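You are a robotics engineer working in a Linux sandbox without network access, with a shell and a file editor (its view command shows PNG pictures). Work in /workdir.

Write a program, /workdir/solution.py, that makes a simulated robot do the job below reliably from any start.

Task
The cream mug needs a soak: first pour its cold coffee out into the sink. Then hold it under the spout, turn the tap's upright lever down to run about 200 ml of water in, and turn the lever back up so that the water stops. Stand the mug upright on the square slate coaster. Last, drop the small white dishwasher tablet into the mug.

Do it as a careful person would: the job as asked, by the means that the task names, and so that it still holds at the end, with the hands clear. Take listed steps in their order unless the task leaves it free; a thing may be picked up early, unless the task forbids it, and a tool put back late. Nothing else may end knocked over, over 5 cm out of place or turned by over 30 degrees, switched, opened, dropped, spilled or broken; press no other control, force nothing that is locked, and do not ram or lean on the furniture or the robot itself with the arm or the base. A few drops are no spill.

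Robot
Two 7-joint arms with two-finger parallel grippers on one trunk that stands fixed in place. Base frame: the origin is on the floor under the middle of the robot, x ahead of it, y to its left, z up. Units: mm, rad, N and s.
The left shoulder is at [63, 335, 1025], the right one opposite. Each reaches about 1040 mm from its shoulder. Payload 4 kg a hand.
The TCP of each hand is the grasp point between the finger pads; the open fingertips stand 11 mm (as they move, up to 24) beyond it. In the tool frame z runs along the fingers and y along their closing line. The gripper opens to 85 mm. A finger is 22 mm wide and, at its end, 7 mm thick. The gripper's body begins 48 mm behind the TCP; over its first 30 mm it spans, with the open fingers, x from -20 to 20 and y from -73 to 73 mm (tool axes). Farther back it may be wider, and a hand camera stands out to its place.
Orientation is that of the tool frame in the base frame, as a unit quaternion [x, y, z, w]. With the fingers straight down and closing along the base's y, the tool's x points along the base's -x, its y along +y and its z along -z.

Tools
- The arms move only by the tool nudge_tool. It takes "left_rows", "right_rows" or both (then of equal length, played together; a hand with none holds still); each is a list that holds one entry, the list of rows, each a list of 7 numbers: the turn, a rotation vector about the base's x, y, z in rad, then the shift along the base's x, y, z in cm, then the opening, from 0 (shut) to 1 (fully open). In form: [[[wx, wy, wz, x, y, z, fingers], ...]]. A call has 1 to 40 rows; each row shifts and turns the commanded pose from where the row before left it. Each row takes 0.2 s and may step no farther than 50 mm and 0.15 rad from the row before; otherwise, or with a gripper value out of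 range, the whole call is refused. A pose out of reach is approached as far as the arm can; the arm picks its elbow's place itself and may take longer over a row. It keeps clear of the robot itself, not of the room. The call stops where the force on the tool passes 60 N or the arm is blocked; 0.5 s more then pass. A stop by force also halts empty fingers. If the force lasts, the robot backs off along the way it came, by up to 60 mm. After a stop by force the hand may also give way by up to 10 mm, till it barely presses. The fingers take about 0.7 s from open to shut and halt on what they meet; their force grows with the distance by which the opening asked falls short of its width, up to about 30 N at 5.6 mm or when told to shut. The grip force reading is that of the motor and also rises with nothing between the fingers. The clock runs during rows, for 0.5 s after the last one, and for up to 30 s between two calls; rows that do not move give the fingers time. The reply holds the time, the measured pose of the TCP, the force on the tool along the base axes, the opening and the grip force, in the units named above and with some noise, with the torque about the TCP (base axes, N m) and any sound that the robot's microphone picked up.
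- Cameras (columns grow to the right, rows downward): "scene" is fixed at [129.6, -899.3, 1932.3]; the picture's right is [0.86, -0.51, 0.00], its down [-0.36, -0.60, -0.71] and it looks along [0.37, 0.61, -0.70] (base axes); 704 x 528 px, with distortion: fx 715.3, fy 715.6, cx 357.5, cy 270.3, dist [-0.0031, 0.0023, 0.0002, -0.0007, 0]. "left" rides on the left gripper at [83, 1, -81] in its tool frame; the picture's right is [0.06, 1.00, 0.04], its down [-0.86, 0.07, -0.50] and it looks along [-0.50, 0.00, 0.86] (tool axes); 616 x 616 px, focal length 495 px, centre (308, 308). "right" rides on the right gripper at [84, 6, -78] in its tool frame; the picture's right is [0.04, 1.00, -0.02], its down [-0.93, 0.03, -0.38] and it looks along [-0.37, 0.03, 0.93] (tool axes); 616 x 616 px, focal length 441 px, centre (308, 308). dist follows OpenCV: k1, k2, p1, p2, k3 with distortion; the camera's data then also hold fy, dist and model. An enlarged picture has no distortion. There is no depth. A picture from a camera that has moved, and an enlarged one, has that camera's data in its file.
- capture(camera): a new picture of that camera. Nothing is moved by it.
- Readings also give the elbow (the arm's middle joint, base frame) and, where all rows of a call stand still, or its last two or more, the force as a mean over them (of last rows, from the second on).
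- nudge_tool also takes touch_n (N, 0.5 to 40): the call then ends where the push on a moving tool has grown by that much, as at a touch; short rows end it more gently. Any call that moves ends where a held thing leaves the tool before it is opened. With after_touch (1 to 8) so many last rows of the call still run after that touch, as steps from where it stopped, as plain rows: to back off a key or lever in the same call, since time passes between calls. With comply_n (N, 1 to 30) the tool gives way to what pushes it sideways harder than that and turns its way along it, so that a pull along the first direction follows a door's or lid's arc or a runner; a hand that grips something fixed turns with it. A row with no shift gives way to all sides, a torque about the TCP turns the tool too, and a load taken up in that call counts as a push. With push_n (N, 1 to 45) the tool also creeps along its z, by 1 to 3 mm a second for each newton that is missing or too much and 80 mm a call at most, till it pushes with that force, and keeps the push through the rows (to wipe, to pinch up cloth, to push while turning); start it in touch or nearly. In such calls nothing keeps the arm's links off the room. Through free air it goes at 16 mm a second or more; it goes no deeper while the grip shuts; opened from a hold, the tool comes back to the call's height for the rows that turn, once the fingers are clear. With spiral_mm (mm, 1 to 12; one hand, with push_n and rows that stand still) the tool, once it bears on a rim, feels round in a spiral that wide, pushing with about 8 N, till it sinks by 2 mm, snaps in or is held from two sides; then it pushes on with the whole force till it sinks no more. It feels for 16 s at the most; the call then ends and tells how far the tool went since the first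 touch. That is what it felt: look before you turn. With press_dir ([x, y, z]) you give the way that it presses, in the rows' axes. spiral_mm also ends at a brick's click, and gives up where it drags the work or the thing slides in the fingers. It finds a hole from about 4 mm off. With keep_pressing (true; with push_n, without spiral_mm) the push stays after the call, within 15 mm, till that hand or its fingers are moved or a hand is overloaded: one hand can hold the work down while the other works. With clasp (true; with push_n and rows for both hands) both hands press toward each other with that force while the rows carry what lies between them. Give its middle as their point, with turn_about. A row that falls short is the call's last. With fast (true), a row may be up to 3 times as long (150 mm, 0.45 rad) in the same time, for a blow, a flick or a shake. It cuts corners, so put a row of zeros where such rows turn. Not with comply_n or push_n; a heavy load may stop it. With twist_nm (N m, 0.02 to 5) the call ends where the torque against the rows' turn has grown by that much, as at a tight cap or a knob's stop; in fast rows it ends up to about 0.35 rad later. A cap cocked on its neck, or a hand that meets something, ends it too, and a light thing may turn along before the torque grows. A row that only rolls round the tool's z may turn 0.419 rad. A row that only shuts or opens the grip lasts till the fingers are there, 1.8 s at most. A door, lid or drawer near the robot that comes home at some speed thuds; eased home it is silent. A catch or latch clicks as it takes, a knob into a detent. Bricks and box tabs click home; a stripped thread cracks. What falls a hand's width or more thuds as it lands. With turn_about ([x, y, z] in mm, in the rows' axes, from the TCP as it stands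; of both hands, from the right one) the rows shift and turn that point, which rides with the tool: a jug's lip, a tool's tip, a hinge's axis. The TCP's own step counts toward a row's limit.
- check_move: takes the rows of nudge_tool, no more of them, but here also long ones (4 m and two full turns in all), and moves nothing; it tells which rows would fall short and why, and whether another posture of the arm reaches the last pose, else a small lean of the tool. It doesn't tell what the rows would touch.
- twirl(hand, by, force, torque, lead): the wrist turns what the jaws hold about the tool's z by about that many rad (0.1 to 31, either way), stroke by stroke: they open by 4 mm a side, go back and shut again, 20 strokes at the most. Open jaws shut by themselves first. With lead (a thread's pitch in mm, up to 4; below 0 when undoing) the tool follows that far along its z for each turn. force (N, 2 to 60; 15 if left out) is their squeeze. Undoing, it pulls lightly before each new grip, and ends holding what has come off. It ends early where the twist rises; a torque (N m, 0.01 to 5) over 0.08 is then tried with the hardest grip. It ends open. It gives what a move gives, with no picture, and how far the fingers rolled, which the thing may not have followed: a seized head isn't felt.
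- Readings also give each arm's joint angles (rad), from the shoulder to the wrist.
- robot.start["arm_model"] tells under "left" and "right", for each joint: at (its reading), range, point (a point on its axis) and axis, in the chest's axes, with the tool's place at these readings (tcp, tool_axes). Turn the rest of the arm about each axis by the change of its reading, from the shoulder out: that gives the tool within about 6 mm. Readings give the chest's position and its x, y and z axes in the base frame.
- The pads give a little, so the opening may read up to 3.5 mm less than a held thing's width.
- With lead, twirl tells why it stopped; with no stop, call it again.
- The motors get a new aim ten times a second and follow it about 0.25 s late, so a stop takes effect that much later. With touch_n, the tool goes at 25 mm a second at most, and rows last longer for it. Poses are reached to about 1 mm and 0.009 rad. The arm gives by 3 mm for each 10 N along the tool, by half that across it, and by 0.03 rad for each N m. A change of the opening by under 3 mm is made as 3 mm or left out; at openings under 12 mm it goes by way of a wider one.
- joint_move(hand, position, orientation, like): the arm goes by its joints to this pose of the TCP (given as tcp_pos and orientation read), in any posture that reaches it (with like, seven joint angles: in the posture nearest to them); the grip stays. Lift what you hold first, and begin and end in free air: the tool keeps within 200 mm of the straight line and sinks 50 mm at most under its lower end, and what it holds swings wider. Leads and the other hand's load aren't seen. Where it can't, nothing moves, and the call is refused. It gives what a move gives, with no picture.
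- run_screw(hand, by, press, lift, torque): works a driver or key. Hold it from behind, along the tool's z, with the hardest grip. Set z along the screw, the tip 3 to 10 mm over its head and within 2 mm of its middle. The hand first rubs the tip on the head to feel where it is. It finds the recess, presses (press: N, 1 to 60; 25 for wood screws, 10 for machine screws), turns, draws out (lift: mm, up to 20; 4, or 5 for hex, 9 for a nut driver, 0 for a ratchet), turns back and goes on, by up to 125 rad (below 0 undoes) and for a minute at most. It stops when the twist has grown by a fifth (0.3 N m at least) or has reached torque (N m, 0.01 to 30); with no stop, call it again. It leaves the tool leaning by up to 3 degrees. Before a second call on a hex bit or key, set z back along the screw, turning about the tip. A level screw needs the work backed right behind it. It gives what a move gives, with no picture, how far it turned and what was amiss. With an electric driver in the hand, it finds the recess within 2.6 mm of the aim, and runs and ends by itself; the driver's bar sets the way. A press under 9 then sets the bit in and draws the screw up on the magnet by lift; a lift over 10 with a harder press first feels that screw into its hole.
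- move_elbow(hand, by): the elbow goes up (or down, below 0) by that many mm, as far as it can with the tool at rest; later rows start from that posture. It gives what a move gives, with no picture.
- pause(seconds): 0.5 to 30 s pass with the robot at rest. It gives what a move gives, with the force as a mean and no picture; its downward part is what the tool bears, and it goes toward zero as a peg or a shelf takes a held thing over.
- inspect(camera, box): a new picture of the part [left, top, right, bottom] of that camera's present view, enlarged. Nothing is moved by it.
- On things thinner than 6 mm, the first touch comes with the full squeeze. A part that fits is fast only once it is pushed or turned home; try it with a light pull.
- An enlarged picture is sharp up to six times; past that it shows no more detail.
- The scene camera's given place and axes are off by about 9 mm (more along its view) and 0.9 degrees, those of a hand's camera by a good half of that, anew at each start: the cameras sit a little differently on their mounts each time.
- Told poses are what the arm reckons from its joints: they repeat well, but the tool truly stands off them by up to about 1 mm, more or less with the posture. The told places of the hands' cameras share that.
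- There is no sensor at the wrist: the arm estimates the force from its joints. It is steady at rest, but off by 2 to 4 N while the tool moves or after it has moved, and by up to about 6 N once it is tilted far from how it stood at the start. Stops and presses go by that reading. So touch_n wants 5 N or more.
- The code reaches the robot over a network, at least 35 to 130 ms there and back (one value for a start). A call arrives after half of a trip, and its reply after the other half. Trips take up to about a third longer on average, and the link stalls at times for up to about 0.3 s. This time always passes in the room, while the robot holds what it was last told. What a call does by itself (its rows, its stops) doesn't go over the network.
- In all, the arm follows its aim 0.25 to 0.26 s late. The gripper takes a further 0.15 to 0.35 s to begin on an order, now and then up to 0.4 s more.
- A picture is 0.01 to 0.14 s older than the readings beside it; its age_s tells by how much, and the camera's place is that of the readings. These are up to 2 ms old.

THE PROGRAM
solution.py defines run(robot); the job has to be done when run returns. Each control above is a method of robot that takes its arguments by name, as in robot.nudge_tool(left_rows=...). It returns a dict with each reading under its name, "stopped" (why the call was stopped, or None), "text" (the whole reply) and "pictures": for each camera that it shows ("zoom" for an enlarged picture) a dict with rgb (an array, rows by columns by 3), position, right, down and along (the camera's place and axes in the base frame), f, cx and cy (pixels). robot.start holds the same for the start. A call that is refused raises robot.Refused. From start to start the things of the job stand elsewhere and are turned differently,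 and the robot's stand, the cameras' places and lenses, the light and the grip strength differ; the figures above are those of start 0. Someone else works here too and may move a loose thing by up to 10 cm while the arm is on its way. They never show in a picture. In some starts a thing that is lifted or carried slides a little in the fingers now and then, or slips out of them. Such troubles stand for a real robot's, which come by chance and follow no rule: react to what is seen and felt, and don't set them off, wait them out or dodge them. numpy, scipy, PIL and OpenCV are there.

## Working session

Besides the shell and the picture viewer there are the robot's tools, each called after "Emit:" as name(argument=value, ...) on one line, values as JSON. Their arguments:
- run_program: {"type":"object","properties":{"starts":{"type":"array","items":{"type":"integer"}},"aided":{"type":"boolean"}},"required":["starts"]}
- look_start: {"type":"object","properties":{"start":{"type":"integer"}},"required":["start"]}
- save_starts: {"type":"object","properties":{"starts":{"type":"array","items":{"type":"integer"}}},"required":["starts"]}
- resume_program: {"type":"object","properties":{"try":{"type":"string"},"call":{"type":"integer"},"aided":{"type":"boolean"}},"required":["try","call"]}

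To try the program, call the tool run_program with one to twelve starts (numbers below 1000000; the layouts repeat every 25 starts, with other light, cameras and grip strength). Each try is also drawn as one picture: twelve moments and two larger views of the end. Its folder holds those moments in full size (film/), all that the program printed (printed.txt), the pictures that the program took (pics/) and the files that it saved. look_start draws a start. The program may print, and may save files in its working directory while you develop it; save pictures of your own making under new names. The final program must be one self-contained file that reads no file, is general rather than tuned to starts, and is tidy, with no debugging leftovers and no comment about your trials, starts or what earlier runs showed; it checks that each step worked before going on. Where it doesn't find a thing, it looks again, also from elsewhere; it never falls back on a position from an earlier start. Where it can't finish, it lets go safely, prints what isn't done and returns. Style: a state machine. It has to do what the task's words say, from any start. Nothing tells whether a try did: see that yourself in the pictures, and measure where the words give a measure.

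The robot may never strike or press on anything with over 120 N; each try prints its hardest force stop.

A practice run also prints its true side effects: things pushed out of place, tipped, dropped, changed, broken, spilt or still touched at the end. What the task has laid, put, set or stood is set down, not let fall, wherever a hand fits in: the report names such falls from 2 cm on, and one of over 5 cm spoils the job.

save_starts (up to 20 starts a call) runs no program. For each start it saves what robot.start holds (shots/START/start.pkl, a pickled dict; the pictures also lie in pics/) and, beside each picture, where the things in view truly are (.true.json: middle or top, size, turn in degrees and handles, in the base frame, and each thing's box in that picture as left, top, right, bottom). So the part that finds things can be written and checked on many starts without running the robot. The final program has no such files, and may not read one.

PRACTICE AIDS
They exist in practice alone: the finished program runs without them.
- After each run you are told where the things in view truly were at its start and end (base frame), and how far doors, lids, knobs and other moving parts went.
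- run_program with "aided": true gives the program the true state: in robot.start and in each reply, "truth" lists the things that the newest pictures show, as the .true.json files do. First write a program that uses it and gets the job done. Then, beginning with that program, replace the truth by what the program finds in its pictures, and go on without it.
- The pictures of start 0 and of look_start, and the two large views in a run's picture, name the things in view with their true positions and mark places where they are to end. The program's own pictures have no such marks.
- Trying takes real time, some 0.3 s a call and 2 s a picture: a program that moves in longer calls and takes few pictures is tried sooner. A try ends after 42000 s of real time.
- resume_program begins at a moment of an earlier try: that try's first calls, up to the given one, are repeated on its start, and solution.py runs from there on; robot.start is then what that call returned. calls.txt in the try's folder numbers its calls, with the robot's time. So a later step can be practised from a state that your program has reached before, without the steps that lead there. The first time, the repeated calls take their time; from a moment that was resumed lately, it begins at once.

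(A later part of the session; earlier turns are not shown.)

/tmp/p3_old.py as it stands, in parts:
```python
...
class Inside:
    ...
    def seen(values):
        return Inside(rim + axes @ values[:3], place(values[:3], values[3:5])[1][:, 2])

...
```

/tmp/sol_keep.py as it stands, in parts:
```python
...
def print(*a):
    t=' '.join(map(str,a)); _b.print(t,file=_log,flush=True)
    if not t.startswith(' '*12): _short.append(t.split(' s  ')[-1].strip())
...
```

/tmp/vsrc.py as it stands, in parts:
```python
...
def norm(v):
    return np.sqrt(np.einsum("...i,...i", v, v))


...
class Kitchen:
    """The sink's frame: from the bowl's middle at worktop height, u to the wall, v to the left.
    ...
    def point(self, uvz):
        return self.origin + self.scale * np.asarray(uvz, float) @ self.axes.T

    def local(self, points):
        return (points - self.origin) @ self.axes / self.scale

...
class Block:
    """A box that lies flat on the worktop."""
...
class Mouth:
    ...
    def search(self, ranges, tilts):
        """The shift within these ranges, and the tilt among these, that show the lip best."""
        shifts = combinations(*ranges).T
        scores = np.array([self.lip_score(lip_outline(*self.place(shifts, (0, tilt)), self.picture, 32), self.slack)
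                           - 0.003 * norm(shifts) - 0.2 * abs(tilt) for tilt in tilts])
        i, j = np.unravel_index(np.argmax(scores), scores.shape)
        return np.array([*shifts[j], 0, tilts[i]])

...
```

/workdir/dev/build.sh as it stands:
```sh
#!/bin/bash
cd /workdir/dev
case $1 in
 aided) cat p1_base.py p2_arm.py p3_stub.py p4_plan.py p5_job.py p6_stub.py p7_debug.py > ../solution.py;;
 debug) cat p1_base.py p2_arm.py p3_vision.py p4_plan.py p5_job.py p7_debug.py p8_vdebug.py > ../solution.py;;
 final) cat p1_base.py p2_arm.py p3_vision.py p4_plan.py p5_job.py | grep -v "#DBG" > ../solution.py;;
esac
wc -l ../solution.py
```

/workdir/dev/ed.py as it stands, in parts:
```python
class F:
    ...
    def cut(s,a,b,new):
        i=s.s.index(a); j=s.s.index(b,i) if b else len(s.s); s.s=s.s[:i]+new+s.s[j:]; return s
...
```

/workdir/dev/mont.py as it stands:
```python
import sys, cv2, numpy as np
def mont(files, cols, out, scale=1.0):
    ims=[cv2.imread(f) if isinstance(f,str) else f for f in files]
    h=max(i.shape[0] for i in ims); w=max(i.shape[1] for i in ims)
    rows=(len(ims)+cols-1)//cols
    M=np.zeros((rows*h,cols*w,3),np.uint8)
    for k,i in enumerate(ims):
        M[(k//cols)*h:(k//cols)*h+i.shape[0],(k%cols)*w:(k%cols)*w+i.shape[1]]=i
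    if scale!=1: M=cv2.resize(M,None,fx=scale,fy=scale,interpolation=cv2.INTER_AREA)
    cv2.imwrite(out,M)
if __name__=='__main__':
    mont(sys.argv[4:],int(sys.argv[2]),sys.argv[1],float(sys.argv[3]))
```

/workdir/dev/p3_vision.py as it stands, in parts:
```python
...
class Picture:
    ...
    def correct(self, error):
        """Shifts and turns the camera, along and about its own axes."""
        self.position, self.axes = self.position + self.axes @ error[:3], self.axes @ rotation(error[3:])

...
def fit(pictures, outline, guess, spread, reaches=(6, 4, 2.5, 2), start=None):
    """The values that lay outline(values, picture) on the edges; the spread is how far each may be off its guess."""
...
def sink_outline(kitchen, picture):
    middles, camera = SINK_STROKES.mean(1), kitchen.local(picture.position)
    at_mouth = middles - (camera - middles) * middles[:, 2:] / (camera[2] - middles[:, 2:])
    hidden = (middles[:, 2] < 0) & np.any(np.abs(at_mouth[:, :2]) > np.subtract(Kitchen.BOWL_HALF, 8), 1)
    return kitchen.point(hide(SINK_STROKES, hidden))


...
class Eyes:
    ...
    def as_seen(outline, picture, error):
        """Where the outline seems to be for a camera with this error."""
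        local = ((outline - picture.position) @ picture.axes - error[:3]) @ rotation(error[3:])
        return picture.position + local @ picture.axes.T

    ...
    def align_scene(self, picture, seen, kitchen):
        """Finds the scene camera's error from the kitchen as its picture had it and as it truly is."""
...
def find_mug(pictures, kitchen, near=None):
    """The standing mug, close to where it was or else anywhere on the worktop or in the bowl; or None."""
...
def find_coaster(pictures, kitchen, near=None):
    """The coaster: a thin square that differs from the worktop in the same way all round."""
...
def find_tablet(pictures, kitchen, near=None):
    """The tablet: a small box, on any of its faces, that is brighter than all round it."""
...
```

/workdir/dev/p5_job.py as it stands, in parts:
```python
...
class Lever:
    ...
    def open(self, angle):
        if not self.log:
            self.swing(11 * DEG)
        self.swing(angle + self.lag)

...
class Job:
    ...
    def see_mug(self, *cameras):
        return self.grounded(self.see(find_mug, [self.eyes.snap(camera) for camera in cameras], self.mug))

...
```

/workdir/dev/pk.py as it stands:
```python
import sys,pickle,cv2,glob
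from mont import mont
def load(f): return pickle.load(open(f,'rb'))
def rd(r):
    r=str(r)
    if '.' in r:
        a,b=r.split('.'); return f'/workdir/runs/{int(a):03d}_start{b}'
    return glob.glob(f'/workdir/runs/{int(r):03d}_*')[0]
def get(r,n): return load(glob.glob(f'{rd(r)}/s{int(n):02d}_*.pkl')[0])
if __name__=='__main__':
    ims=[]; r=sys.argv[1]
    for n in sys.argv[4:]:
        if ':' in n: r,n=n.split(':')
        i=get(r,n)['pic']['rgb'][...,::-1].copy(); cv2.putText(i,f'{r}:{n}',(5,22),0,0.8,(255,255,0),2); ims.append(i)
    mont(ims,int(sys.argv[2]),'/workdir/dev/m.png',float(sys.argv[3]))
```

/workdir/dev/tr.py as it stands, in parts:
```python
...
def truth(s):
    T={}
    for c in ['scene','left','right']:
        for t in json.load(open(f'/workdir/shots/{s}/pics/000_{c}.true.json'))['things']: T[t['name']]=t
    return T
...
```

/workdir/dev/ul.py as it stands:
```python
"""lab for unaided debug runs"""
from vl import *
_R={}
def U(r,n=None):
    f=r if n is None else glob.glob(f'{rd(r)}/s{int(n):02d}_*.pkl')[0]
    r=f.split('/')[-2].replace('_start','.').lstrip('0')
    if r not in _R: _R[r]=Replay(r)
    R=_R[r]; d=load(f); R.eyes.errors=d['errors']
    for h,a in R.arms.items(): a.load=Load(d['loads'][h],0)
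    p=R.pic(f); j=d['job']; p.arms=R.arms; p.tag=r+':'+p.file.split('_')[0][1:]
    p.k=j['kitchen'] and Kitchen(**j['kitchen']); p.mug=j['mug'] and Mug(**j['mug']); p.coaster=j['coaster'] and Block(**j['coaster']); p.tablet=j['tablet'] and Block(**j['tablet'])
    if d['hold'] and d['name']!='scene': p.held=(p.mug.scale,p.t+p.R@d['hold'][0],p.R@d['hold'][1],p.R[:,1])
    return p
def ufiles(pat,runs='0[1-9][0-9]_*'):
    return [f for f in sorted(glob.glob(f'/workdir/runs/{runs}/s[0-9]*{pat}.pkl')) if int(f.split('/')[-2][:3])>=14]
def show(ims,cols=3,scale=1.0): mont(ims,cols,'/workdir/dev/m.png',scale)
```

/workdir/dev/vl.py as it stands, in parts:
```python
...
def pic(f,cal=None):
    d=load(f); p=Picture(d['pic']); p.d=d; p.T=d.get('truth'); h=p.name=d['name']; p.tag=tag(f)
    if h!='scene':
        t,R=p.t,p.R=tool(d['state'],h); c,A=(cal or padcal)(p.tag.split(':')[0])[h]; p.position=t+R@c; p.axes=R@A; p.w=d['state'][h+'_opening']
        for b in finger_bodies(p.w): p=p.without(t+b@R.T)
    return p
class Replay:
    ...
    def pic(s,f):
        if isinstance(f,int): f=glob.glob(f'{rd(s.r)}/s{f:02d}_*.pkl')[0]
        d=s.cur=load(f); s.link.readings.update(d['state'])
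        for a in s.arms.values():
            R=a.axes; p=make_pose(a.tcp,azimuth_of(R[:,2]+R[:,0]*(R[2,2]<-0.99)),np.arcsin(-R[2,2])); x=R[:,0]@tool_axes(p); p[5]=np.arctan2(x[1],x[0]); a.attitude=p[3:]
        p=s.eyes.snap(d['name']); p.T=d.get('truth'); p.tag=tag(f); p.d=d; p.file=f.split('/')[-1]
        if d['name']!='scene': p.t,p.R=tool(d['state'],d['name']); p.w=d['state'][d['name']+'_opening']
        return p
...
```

Emit:
run_program(starts=[142,143,144,145,146,147,148])

```text
start 142: the program ran to its end; ended at 339 s after 144 calls; force stops 0; side effects: none; picture: runs/027_start142/film.png
truly, at the start (base frame, mm): mug middle [566.0, -257.0, 927.0], turned 34.0 degrees; sink bowl middle [777.0, 76.0, 728.0], turned -89.0 degrees; slate coaster middle [889.0, -359.0, 884.0], turned 119.0 degrees; dishwasher tablet middle [539.0, -529.0, 889.0], turned -171.0 degrees
truly, at the end (base frame, mm): mug middle [905.0, -362.0, 933.0], turned -7.0 degrees; sink bowl middle [777.0, 76.0, 728.0], turned -89.0 degrees; slate coaster middle [889.0, -359.0, 884.0], turned 119.0 degrees; dishwasher tablet tray middle [562.0, -692.0, 891.0], turned -75.0 degrees
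truly, parts that move: tap spout turns from 0 (shut) to 60 (open) degrees: 0 at the start, 0 to 0 on the way, -0 at the end; dishwasher power button slides from 0 (shut) to 2 (open) mm: -0 at the start, -0 to -0 on the way, -0 at the end; dishwasher program dial turns from 0 (shut) to 240 (open) degrees: 0 at the start, 0 to 0 on the way, 0 at the end; tap lever turns from 0 (shut) to 40 (open) degrees: 0 at the start, 0 to 15.6 on the way, 0 at the end; soap pump slides from 0 (shut) to 14 (open) mm: -0 at the start, -0 to -0 on the way, -0 at the end; kettle lid turns from 0 (shut) to 82 (open) degrees: -0 at the start, -0 to -0 on the way, -0 at the end
339s SURVEY; PICK_MUG; CARRY_MUG; POUR; CARRY_MUG; FILL; the mug holds 0 ml; the mug holds 207 ml; CARRY_MUG; SET_DOWN; PICK_MUG; CARRY_MUG; SET_DOWN; CHECK_MUG; PICK_TABLET; DROP_TABLET; CHECK_MUG; The job is done.

start 143: the program ran to its end; ended at 327 s after 144 calls; force stops 0; side effects: none; picture: runs/027_start143/film.png
truly, at the start (base frame, mm): mug middle [691.0, -454.0, 973.0], turned -162.0 degrees; sink bowl middle [758.0, 64.0, 764.0], turned -85.0 degrees; slate coaster middle [752.0, -251.0, 928.0], turned -54.0 degrees; dishwasher tablet middle [537.0, -262.0, 933.0], turned 34.0 degrees
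truly, at the end (base frame, mm): mug middle [754.0, -268.0, 979.0], turned -80.0 degrees; sink bowl middle [758.0, 64.0, 764.0], turned -85.0 degrees; slate coaster middle [752.0, -251.0, 928.0], turned -54.0 degrees; dishwasher tablet tray middle [590.0, -776.0, 935.0], turned -86.0 degrees
truly, parts that move: tap spout turns from 0 (shut) to 60 (open) degrees: 0 at the start, 0 to 0 on the way, 0 at the end; kettle switch turns from 0 (shut) to 14 (open) degrees: -0 at the start, -0 to -0 on the way, -0 at the end; tap lever turns from 0 (shut) to 40 (open) degrees: 0 at the start, 0 to 17.2 on the way, 0 at the end
327s SURVEY; PICK_MUG; CARRY_MUG; POUR; CARRY_MUG; SET_DOWN; PICK_MUG; CARRY_MUG; FILL; the mug holds 0 ml; the mug holds 215 ml; CARRY_MUG; SET_DOWN; CHECK_MUG; PICK_TABLET; DROP_TABLET; CHECK_MUG; The job is done.

start 144: the program ran to its end; ended at 408 s after 173 calls; force stops 0; side effects: none; picture: runs/027_start144/film.png
truly, at the start (base frame, mm): mug middle [603.0, -405.0, 938.0], turned 79.0 degrees; sink bowl middle [735.0, 14.0, 737.0], turned -87.0 degrees; slate coaster middle [790.0, -301.0, 894.0], turned -61.0 degrees; dishwasher tablet middle [488.0, -468.0, 899.0], turned 63.0 degrees
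truly, at the end (base frame, mm): mug middle [810.0, -300.0, 944.0], turned 6.0 degrees; sink bowl middle [735.0, 14.0, 737.0], turned -87.0 degrees; slate coaster middle [790.0, -301.0, 894.0], turned -61.0 degrees; dishwasher tablet tray middle [546.0, -768.0, 901.0], turned -104.0 degrees
truly, parts that move: tap spout turns from 0 (shut) to 60 (open) degrees: 0 at the start, 0 to 0 on the way, 0 at the end; kettle lid turns from 0 (shut) to 82 (open) degrees: -0 at the start, -0 to -0 on the way, -0 at the end; tap lever turns from 0 (shut) to 40 (open) degrees: 0 at the start, 0 to 14.6 on the way, 0 at the end
408s SURVEY; PICK_MUG; CARRY_MUG; POUR; CARRY_MUG; SET_DOWN; PICK_MUG; CARRY_MUG; FILL; the mug holds 0 ml; the mug holds 198 ml; CARRY_MUG; SET_DOWN; PICK_MUG; CARRY_MUG; SET_DOWN; CHECK_MUG; PICK_TABLET; DROP_TABLET; CHECK_MUG; The job is done.

start 145: the program ran to its end; ended at 331 s after 143 calls; force stops 0; side effects: none; picture: runs/027_start145/film.png
truly, at the start (base frame, mm): mug middle [619.0, -308.0, 941.0], turned -49.0 degrees; sink bowl middle [760.0, -66.0, 739.0], turned -97.0 degrees; slate coaster middle [732.0, -446.0, 897.0], turned -135.0 degrees; dishwasher tablet middle [665.0, -583.0, 902.0], turned 107.0 degrees; dishwasher power button middle [421.0, -474.0, 758.0], slid to -0.0 (shut 0.0, open 2.0); dishwasher program dial middle [406.0, -532.0, 764.0], turned to 0.0 degrees (shut 0.0, open 240.0)
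truly, at the end (base frame, mm): mug middle [744.0, -460.0, 947.0], turned -49.0 degrees; sink bowl middle [760.0, -66.0, 739.0], turned -97.0 degrees; slate coaster middle [731.0, -446.0, 897.0], turned -135.0 degrees; dishwasher tablet tray middle [446.0, -823.0, 904.0], turned -80.0 degrees
truly, parts that move: dishwasher power button slides from 0 (shut) to 2 (open) mm: -0 at the start, -0 to -0 on the way, -0 at the end; dishwasher program dial turns from 0 (shut) to 240 (open) degrees: 0 at the start, 0 to 0 on the way, 0 at the end; soap pump slides from 0 (shut) to 14 (open) mm: -0 at the start, -0 to -0 on the way, -0 at the end; tap spout turns from 0 (shut) to 60 (open) degrees: 0 at the start, 0 to 0 on the way, -0 at the end; tap lever turns from 0 (shut) to 40 (open) degrees: 0 at the start, 0 to 15 on the way, 0 at the end
331s SURVEY; PICK_MUG; CARRY_MUG; POUR; CARRY_MUG; FILL; the mug holds 0 ml; the mug holds 190 ml; CARRY_MUG; SET_DOWN; PICK_MUG; CARRY_MUG; SET_DOWN; CHECK_MUG; PICK_TABLET; DROP_TABLET; CHECK_MUG; The job is done.

start 146: the program ran to its end; ended at 414 s after 170 calls; force stops 0; side effects: none; picture: runs/027_start146/film.png
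truly, at the start (base frame, mm): mug middle [613.0, -422.0, 929.0], turned 155.0 degrees; sink bowl middle [750.0, 46.0, 730.0], turned -85.0 degrees; slate coaster middle [776.0, -331.0, 886.0], turned -22.0 degrees; dishwasher tablet middle [670.0, -282.0, 891.0], turned 11.0 degrees; tap spout middle [900.0, 58.0, 1147.0], turned to 0.0 degrees (shut 0.0, open 60.0)
truly, at the end (base frame, mm): mug middle [791.0, -339.0, 935.0], turned -24.0 degrees; sink bowl middle [750.0, 46.0, 730.0], turned -85.0 degrees; slate coaster middle [776.0, -331.0, 886.0], turned -22.0 degrees
truly, parts that move: tap spout turns from 0 (shut) to 60 (open) degrees: 0 at the start, 0 to 0 on the way, -0 at the end; soap pump slides from 0 (shut) to 14 (open) mm: -0 at the start, -0 to -0 on the way, -0 at the end; kettle lid turns from 0 (shut) to 82 (open) degrees: -0 at the start, -0 to -0 on the way, -0 at the end; kettle switch turns from 0 (shut) to 14 (open) degrees: 0 at the start, 0 to 0 on the way, 0 at the end; tap lever turns from 0 (shut) to 40 (open) degrees: 0 at the start, 0 to 14.1 on the way, 0 at the end
414s SURVEY; PICK_MUG; CARRY_MUG; SET_DOWN; PICK_MUG; CARRY_MUG; POUR; CARRY_MUG; FILL; the mug holds 0 ml; the mug holds 191 ml; CARRY_MUG; SET_DOWN; PICK_MUG; CARRY_MUG; SET_DOWN; CHECK_MUG; PICK_TABLET; DROP_TABLET; CHECK_MUG; The job is done.

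start 147: the program ran to its end; ended at 1229 s after 543 calls; force stops 0; side effects: none; picture: runs/027_start147/film.png
truly, at the start (base frame, mm): mug middle [574.0, -516.0, 933.0], turned -173.0 degrees; sink bowl middle [745.0, 26.0, 733.0], turned -89.0 degrees; slate coaster middle [896.0, -330.0, 889.0], turned -127.0 degrees; dishwasher tablet middle [563.0, -292.0, 894.0], turned -48.0 degrees; tap spout middle [896.0, 28.0, 1151.0], turned to 0.0 degrees (shut 0.0, open 60.0)
truly, at the end (base frame, mm): mug middle [899.0, -336.0, 938.0], turned -28.0 degrees; sink bowl middle [745.0, 26.0, 733.0], turned -89.0 degrees; slate coaster middle [883.0, -328.0, 889.0], turned -127.0 degrees; dishwasher tablet tray middle [535.0, -745.0, 896.0], turned -80.0 degrees
truly, parts that move: tap spout turns from 0 (shut) to 60 (open) degrees: 0 at the start, 0 to 0 on the way, 0 at the end; soap pump slides from 0 (shut) to 14 (open) mm: -0 at the start, -0 to -0 on the way, -0 at the end; kettle switch turns from 0 (shut) to 14 (open) degrees: -0 at the start, -0 to -0 on the way, -0 at the end; tap lever turns from 0 (shut) to 40 (open) degrees: 0 at the start, 0 to 14.7 on the way, 0 at the end
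1229s SURVEY; PICK_MUG; CARRY_MUG; SET_DOWN; things are not where they were seen before; SET_DOWN; PICK_MUG; CARRY_MUG; POUR; CARRY_MUG; FILL; the mug holds 0 ml; the mug holds 194 ml; CARRY_MUG; SET_DOWN; PICK_MUG; CARRY_MUG; SET_DOWN; CHECK_MUG; PICK_MUG; CARRY_MUG; SET_DOWN; CHECK_MUG; PICK_MUG; CARRY_MUG; SET_DOWN; CHECK_MUG; PICK_MUG; CARRY_MUG; SET_DOWN; CHECK_MUG; PICK_MUG; CARRY_MUG; SET_DOWN; CHECK_MUG; PICK_MUG; CARRY_MUG; SET_DOWN; CHECK_MUG; PICK_MUG; CARRY_MUG; SET_DOWN; CHECK_MUG; PICK_MUG; CARRY_MUG; SET_DOWN; CHECK_MUG; PICK_MUG; CARRY_MUG; SET_DOWN; things are not where they were seen before; SET_DOWN; CHECK_MUG; PICK_MUG; CARRY_MUG; SET_DOWN; CHECK_MUG; PICK_MUG; CARRY_MUG; SET_DOWN; CHECK_MUG; PICK_MUG; CARRY_MUG; SET_DOWN; CHECK_MUG; PICK_MUG; CARRY_MUG; SET_DOWN; CHECK_MUG; PICK_MUG; CARRY_MUG; SET_DOWN; CHECK_MUG; PICK_TABLET; DROP_TABLET; the mug is not where it was seen before; DROP_TABLET; CHECK_MUG; The job is done.

start 148: the program ran to its end; ended at 404 s after 166 calls; force stops 0; side effects: none; picture: runs/027_start148/film.png
truly, at the start (base frame, mm): mug middle [467.0, 340.0, 948.0], turned 67.0 degrees; sink bowl middle [284.0, 798.0, 747.0], turned -38.0 degrees; slate coaster middle [695.0, 772.0, 905.0], turned -41.0 degrees; dishwasher tablet middle [555.0, 461.0, 910.0], turned -172.0 degrees; dishwasher tablet tray middle [761.0, 136.0, 912.0], turned -49.0 degrees
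truly, at the end (base frame, mm): mug middle [717.0, 778.0, 954.0], turned 6.0 degrees; sink bowl middle [284.0, 798.0, 747.0], turned -38.0 degrees; slate coaster middle [695.0, 772.0, 905.0], turned -41.0 degrees; tap spout middle [378.0, 918.0, 1169.0], turned to -0.0 degrees (shut 0.0, open 60.0)
truly, parts that move: tap spout turns from 0 (shut) to 60 (open) degrees: 0 at the start, 0 to 0 on the way, -0 at the end; kettle switch turns from 0 (shut) to 14 (open) degrees: -0 at the start, -0 to -0 on the way, -0 at the end; dishwasher program dial turns from 0 (shut) to 240 (open) degrees: 0 at the start, 0 to 0 on the way, 0 at the end; tap lever turns from 0 (shut) to 40 (open) degrees: 0 at the start, 0 to 14.4 on the way, 0.1 at the end
404s SURVEY; PICK_MUG; CARRY_MUG; POUR; CARRY_MUG; SET_DOWN; FILL_STANDING; the hands can't reach spout and lever at once, so the mug stands under the spout; the mug holds 143 ml; FILL_STANDING; the hands can't reach spout and lever at once, so the mug stands under the spout; the mug holds 198 ml; PICK_MUG; CARRY_MUG; SET_DOWN; CHECK_MUG; PICK_TABLET; DROP_TABLET; CHECK_MUG; The job is done.
```

```bash
cd /workdir/dev && grep -n "coaster\|things are not\|CHECK_MUG" ../runs/027_start147/log.txt | cut -c1-190 | head -34; awk '/CHECK_MUG/{c++} c==1' ../runs/027_start147/log.txt | cut -c1-200; tail -1 ../runs/027_start147/log.txt
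```

```text
22:               . coaster False [(28, 1.0, array([ 153., -368.,    6.])), (3, 0.51, array([ 230., -664.,    6.])), (0, 0.33, array([ 235., -665.,    6.]))]
40:               . coaster True [(0, 0.0, array([ 122., -399.,    6.])), (0, 0.0, array([ 122., -399.,    6.])), (0, 0.0, array([ 122., -399.,    6.]))]
41:               . coaster False []
48:               . coaster True [(13, 0.95, array([ 166., -377.,    6.])), (-9, 0.27, array([ 124., -338.,    6.])), (-10, 0.23, array([ 156., -352.,    6.]))]
50:          things are not where they were seen before
53:               . coaster True [(13, 0.95, array([ 166., -377.,    6.])), (-9, 0.26, array([ 147., -388.,    6.])), (-12, 0.19, array([ 201., -349.,    6.]))]
61:               . coaster True [(13, 0.95, array([ 166., -377.,    6.])), (-6, 0.36, array([ 187., -348.,    6.])), (-7, 0.34, array([ 143., -408.,    6.]))]
125:               . coaster True [(0, 0.0, array([ 134., -408.,    6.])), (0, 0.0, array([ 134., -408.,    6.])), (0, 0.0, array([ 134., -408.,    6.]))]
126:               . coaster False [(2, 0.39, array([ 109., -676.,    6.])), (2, 0.39, array([ 108., -676.,    6.]))]
134:               . coaster True [(7, 0.91, array([ 154., -369.,    6.])), (-6, 0.32, array([ 188., -394.,    6.])), (-8, 0.25, array([ 199., -355.,    6.]))]
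157:               . coaster True [(13, 0.95, array([ 166., -377.,    6.])), (-6, 0.36, array([ 188., -347.,    6.])), (-10, 0.23, array([ 195., -390.,    6.]))]
164:               . coaster True [(8, 0.91, array([ 165., -377.,    6.])), (-1, 0.45, array([ 187., -348.,    6.])), (-7, 0.26, array([ 188., -400.,    6.]))]
167: 355.2 s  CHECK_MUG
171:               . coaster True [(9, 1.0, array([ 153., -368.,    6.])), (0, 0.0, array([ 196., -378.,    6.])), (-1, 0.44, array([ 189., -396.,    6.]))]
190:               . coaster True [(7, 0.93, array([ 164., -378.,    6.])), (1, 0.41, array([ 186., -349.,    6.])), (-6, 0.22, array([ 124., -336.,    6.]))]
197:               . coaster True [(9, 0.94, array([ 165., -378.,    6.])), (-2, 0.44, array([ 186., -349.,    6.])), (-6, 0.25, array([ 193., -388.,    6.]))]
200: 410.3 s  CHECK_MUG
204:               . coaster True [(9, 1.0, array([ 151., -368.,    6.])), (0, 0.0, array([ 197., -381.,    6.])), (-1, 0.44, array([ 184., -393.,    6.]))]
223:               . coaster True [(7, 0.92, array([ 162., -377.,    6.])), (0, 0.39, array([ 184., -349.,    6.])), (-6, 0.22, array([ 124., -336.,    6.]))]
230:               . coaster True [(7, 0.94, array([ 163., -377.,    6.])), (-7, 0.12, array([ 142., -351.,    6.])), (-9, 0.06, array([ 152., -355.,    6.]))]
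233: 474.6 s  CHECK_MUG
237:               . coaster True [(9, 1.0, array([ 150., -367.,    6.])), (-1, 0.45, array([ 182., -393.,    6.])), (-1, 0.09, array([ 190., -380.,    6.]))]
256:               . coaster True [(7, 0.94, array([ 162., -378.,    6.])), (0, 0.3, array([ 182., -350.,    6.])), (-6, 0.19, array([ 124., -337.,    6.]))]
263:               . coaster True [(9, 0.93, array([ 162., -377.,    6.])), (-7, 0.31, array([ 137., -411.,    6.])), (-7, 0.23, array([ 194., -411.,    6.]))]
266: 529.8 s  CHECK_MUG
270:               . coaster True [(9, 1.0, array([ 150., -367.,    6.])), (0, 0.06, array([ 192., -378.,    6.])), (-1, 0.46, array([ 183., -394.,    6.]))]
289:               . coaster True [(6, 0.93, array([ 161., -377.,    6.])), (-1, 0.25, array([ 179., -345.,    6.])), (-6, 0.17, array([ 145., -354.,    6.]))]
296:               . coaster True [(9, 0.94, array([ 161., -376.,    6.])), (-2, 0.45, array([ 182., -348.,    6.])), (-7, 0.1, array([ 192., -349.,    6.]))]
299: 586.5 s  CHECK_MUG
303:               . coaster True [(9, 1.0, array([ 149., -367.,    6.])), (0, 0.5, array([ 185., -394.,    6.])), (-1, 0.11, array([ 192., -381.,    6.]))]
322:               . coaster True [(7, 0.94, array([ 161., -376.,    6.])), (1, 0.41, array([ 183., -346.,    6.])), (-5, 0.28, array([ 118., -334.,    6.]))]
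329:               . coaster True [(9, 0.93, array([ 161., -376.,    6.])), (-6, 0.34, array([ 135., -407.,    6.])), (-10, 0.11, array([ 189., -398.,    6.]))]
332: 641.9 s  CHECK_MUG
336:               . coaster True [(9, 1.0, array([ 148., -366.,    6.])), (0, 0.0, array([ 191., -378.,    6.])), (0, 0.5, array([ 183., -394.,    6.]))]
 355.2 s  CHECK_MUG
            to a viewpoint: right #0/20 at [  63. -389.  186.] az -1 pitch 40 err 1.0 q [-0.5  0.7 -1.   1.4  1.2  0.6 -0.8]
               . snap 59 right check_mug-look_at
               . mug True [(32, 0.9, array([ 166., -377.,    6.])), (-8, 0.33, array([ 139., -368.,    6.]))]
               . coaster True [(9, 1.0, array([ 153., -368.,    6.])), (0, 0.0, array([ 196., -378.,    6.])), (-1, 0.44, array([ 189., -396.,    6.]))]
               . inside 0.91 0.73 [0.4 0.1 1. ] [-0. -0.] 195 0.13
 358.8 s  PICK_MUG
            to the mug: right #0/12 at [  28. -323.  163.] az -21 pitch 20 err 1.2 q [ 0.1  0.6 -0.3  1.7  2.   0.8 -2.3]
               . snap 60 right pick_mug-see_mug
               . mug True [(33, 0.9, array([ 167., -377.,    7.])), (-12, 0.29, array([ 131., -364.,    5.]))]
               . snap 61 right pick_mug-see_mug
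               . mug True [(31, 0.88, array([ 166., -377.,    8.])), (-17, 0.17, array([ 134., -356.,    6.]))]
               . snap 62 right pick_mug-watch_hold
               . inside 0.94 0.82 [0.2 0.1 2.7] [-0.  -1.3] 195 0.21
               . snap 63 right pick_mug-watch_hold
               . inside 0.95 0.82 [-0.3  0.1  0.2] [ 0.  -0.3] 194 0.2
               . snap 64 right pick_mug-watch_hold
               . inside 0.95 0.83 [-0.4  0.  -0.1] [-0.1 -0.1] 194 0.23
 389.5 s  CARRY_MUG
               . snap 65 right carry_mug-watch_hold
               . inside 0.95 0.83 [ 0.  -0.1 -0.6] [0.1 0. ] 194 0.24
 389.5 s  SET_DOWN
               . snap 66 scene set_down-notice_moves
               . coaster True [(7, 0.93, array([ 164., -378.,    6.])), (1, 0.41, array([ 186., -349.,    6.])), (-6, 0.22, array([ 124., -336.,    6.]))]
               . tablet True [(20, 0.75, array([-188., -335.,   16.])), (19, 0.75, array([-188., -335.,   16.])), (12, 0.65, array([-194., -341.,   36.])), (10, 0.64, array([-194., -341.,   36.]))]
            to stand the mug down: right #3/7 at [ 162. -377.  123.] az -21 pitch 18 err 0.4 q [ 0.   0.9 -0.2  1.3  2.1  0.7 -2.2]
               . snap 67 right set_down-stand_mug-watch_hold
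               . inside 0.95 0.83 [ 0.4 -0.   0.7] [ 0.  -0.1] 194 0.25
               . snap 68 right set_down-stand_mug-notice_moves
               . snap 69 scene set_down-stand_mug-notice_moves
               . coaster True [(9, 0.94, array([ 165., -378.,    6.])), (-2, 0.44, array([ 186., -349.,    6.])), (-6, 0.25, array([ 193., -388.,    6.]))]
               . tablet True [(20, 0.75, array([-188., -335.,   16.])), (19, 0.75, array([-188., -335.,   16.])), (13, 0.65, array([-194., -341.,   36.])), (11, 0.62, array([-193., -341.,   36.]))]
            !! 406.6 nudge_tool stopped in row 11 (right hand): the force on the tool changed by as much as was asked; the commanded pose now lies on the row's line, as far along as the tool got
               . kitchen [742.7  25.8 884.3] 0.638364928208669 0.9730033799188273
```

```bash
cd /workdir/dev && python3 - <<'EOF'
import glob,re,numpy as np
for d in sorted(glob.glob('/workdir/runs/02[2-7]*')):
    L=open(d+'/log.txt').read().split('\n')
    def first(l):
        m=re.search(r'\((-?\d+), ([-\d.]+), array\(\[\s*([-\d.]+),\s*([-\d.]+)',l); return m and (float(m[2]),np.array([float(m[3]),float(m[4])]))
    out=[]
    for nm,th in(('coaster',0.76),('tablet',0.55)):
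        base=[first(l) for l in L if f'. {nm} False' in l][0]
        for i,l in enumerate(L):
            if 'scene set_down-notice_moves' in l:
                c=[first(x) for x in L[i+1:i+4] if f'. {nm} True' in x]
                if c and c[0] and c[0][0]>th and base: out.append((nm,c[0][1]-base[1])); break
    print(d[-12:],*[f'{a} {b}' for a,b in out])
EOF
python3 pk.py 27.147 2 1.0 2 66
```

```text
022_start115 coaster [ 1. -1.] tablet [-1. -1.]
022_start116 coaster [-2.  1.] tablet [-2.  0.]
022_start117 coaster [ 2. -2.] tablet [-3. -9.]
022_start118 coaster [2. 0.] tablet [2. 0.]
022_start119 coaster [1. 1.] tablet [1. 1.]
022_start120 coaster [ 0. -1.] tablet [1. 1.]
023_start105 coaster [-2.  0.] tablet [0. 0.]
023_start113 coaster [-3. -1.] tablet [-2.  1.]
023_start116 coaster [-2.  1.] tablet [-2.  0.]
023_start121 coaster [ 2. -1.] tablet [ 1. -2.]
023_start122 coaster [1. 1.] tablet [-1.  2.]
023_start123 coaster [ 0. -1.] tablet [-1. -2.]
023_start124 coaster [ 0. -1.] tablet [ 0. -1.]
024_start115 coaster [ 1. -1.] tablet [-2. -1.]
024_start122 coaster [2. 1.] tablet [-1.  1.]
024_start125 coaster [-1.  0.] tablet [-1.  0.]
024_start126 coaster [0. 1.] tablet [-5. -1.]
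024_start127 coaster [-1.  4.] tablet [-1.  4.]
024_start128 coaster [-1. -1.] tablet [-2. -2.]
025_start129 coaster [ 1. -1.] tablet [-1. -2.]
025_start130 coaster [0. 0.] tablet [0. 0.]
025_start131 coaster [2. 3.] tablet [4. 4.]
025_start132 coaster [-2.  1.] tablet [-1.  1.]
025_start133 coaster [-2.  1.] tablet [-2.  0.]
025_start134 coaster [-1.  1.] tablet [-1.  1.]
026_start135 coaster [0. 4.] tablet [3. 0.]
026_start136 coaster [-3. -1.] tablet [-4.  1.]
026_start137 coaster [ 0. -2.] tablet [0. 0.]
026_start138 coaster [0. 0.] tablet [1. 0.]
026_start139 coaster [ 1. -3.] tablet [ 1. -5.]
026_start140 coaster [-1. -3.] tablet [-3. -3.]
026_start141 coaster [1. 2.] tablet [0. 1.]
027_start142 coaster [7. 1.] tablet [ 2. -6.]
027_start143 coaster [0. 0.] tablet [ 0. -1.]
027_start144 coaster [3. 0.] tablet [ 4. -5.]
027_start145 coaster [6. 0.] tablet [6. 0.]
027_start146 coaster [-3. -1.] tablet [0. 0.]
027_start147 coaster [13. -9.] tablet [  0. -10.]
027_start148 coaster [1. 2.] tablet [-1.  0.]
```

View /workdir/dev/m.png

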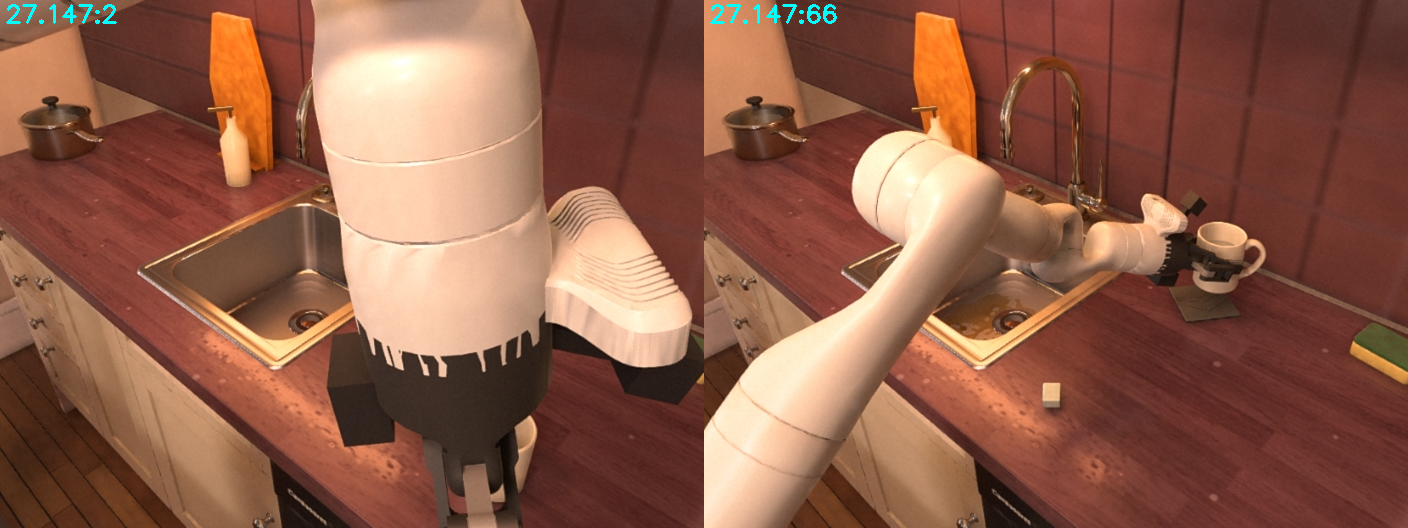

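```bash
cd /workdir/dev && python3 - <<'EOF'
from ed import F
with F('p3_vision') as f:
    f.cut('''    def align_scene(self, picture, seen, kitchen):''','''# Loose things''','''    def align_scene(self, pictures, seen, kitchen):
        """Finds the scene camera's error from the kitchen as its pictures had it and as it truly is."""
        position, axes = pictures[0].position, pictures[0].axes
        shift = (kitchen.point(seen.local(position)) - position) @ axes
        error = fit(pictures, lambda values, p: self.as_seen(sink_outline(kitchen, p), p, values), np.zeros(6),
                    2 * np.array(self.HAND_SPREAD), (5, 4, 3, 2, 2),
                    np.append(shift, (kitchen.yaw - seen.yaw) * axes[2]))
        self.errors["scene"] += error
        for picture in pictures:
            picture.correct(error)


''')
EOF
grep -n -A3 "picture.correct(error)" p3_vision.py; grep -c "^# Loose things" p3_vision.py; cat ed.py; ./build.sh debug
cat > a1.py <<'EOF'
from ul import *
def num(f): return int(f.split('/')[-1].split('_')[0][1:])
for d in sorted(glob.glob('/workdir/runs/02[5-7]*'))[int(sys.argv[1])::2]:
    r=d.split('/')[-1].replace('_start','.').lstrip('0'); R=Replay(r)
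    fs=sorted(glob.glob(d+'/s*_scene_*.pkl'),key=num)
    rough=Kitchen(**load(fs[1])['job']['kitchen']); j=load(fs[2])['job']; k=Kitchen(**j['kitchen'])
    T=truth(int(r.split('.')[1])%25); out=[]
    for use in ([1],[0,1],[0,1,2]):
        R.eyes.errors['scene']=np.zeros(6)
        ps=[R.pic(fs[i]) for i in use]; R.eyes.align_scene(ps,rough,k)
        c=Block(**j['coaster']); qs=[R.pic(f) for f in fs[:5]]
        s=find_coaster(qs,k,c); t=j['tablet'] and find_tablet(qs,k,Block(**j['tablet']))
        out.append((s and round(float(norm((s.top-c.top)[:2]))), t and round(float(norm((t.top-j['tablet']['top'])[:2])))))
    f=sorted(glob.glob(d+'/s*t_drop_tablet-see_mug.pkl'),key=num)[0]; p=U(f); m=find_mug([p],p.k,p.mug)
    print(r,out,'mug by hand alone',m and (m.foot-p.mug.foot).round(),flush=True)
EOF
(python3 a1.py 0 > /tmp/a.txt 2>&1 & python3 a1.py 1 > /tmp/b.txt 2>&1; wait); sort /tmp/a.txt /tmp/b.txt
```

```text
350:            picture.correct(error)
351-
352-
353-# Loose things
1
class F:
    def __init__(s,p): s.p=f'/workdir/dev/{p}.py'; s.s=open(s.p).read()
    def r(s,a,b,n=1):
        assert s.s.count(a)==n,(s.s.count(a),a); s.s=s.s.replace(a,b); return s
    def cut(s,a,b,new):
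        i=s.s.index(a); j=s.s.index(b,i) if b else len(s.s); s.s=s.s[:i]+new+s.s[j:]; return s
    def __enter__(s): return s
    def __exit__(s,t,*a):
        if t is None: open(s.p,'w').write(s.s)
2604 ../solution.py
25.129 [(1, 3), (1, 2), (1, 2)] mug by hand alone [-0. -0.  2.]
25.130 [(0, 0), (1, 3), (1, 3)] mug by hand alone None
25.131 [(4, 5), (4, 5), (4, 5)] mug by hand alone None
25.132 [(2, 2), (2, 2), (2, 2)] mug by hand alone None
25.133 [(3, 2), (3, 2), (3, 2)] mug by hand alone [-7.  1. -0.]
25.134 [(1, 2), (3, 3), (3, 3)] mug by hand alone None
26.135 [(4, 3), (4, 2), (4, 3)] mug by hand alone [-0. -0.  0.]
26.136 [(4, 5), (2, 2), (2, 2)] mug by hand alone [-1. -0.  0.]
26.137 [(2, 1), (1, 1), (1, 1)] mug by hand alone [-3.  6.  0.]
26.138 [(0, 1), (0, 1), (1, 1)] mug by hand alone None
26.139 [(3, 5), (3, 6), (4, 7)] mug by hand alone None
26.140 [(3, 5), (3, 4), (2, 4)] mug by hand alone [-1.  0.  1.]
26.141 [(2, 1), (2, 2), (3, 2)] mug by hand alone None
27.142 [(7, 6), (7, 5), (7, 5)] mug by hand alone [-0.  1. -1.]
27.143 [(1, 1), (1, 1), (1, 1)] mug by hand alone [-5.  3. -0.]
27.144 [(2, 7), (2, 5), (1, 5)] mug by hand alone [-1.  0.  1.]
27.145 [(5, 5), (4, 4), (4, 4)] mug by hand alone [ 0. -0.  0.]
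27.146 [(3, 1), (1, 1), (1, 2)] mug by hand alone None
27.147 [(15, 16), (4, 11), (3, 2)] mug by hand alone [-1.  1.  1.]
27.148 [(2, 0), (2, 1), (2, 1)] mug by hand alone None
```

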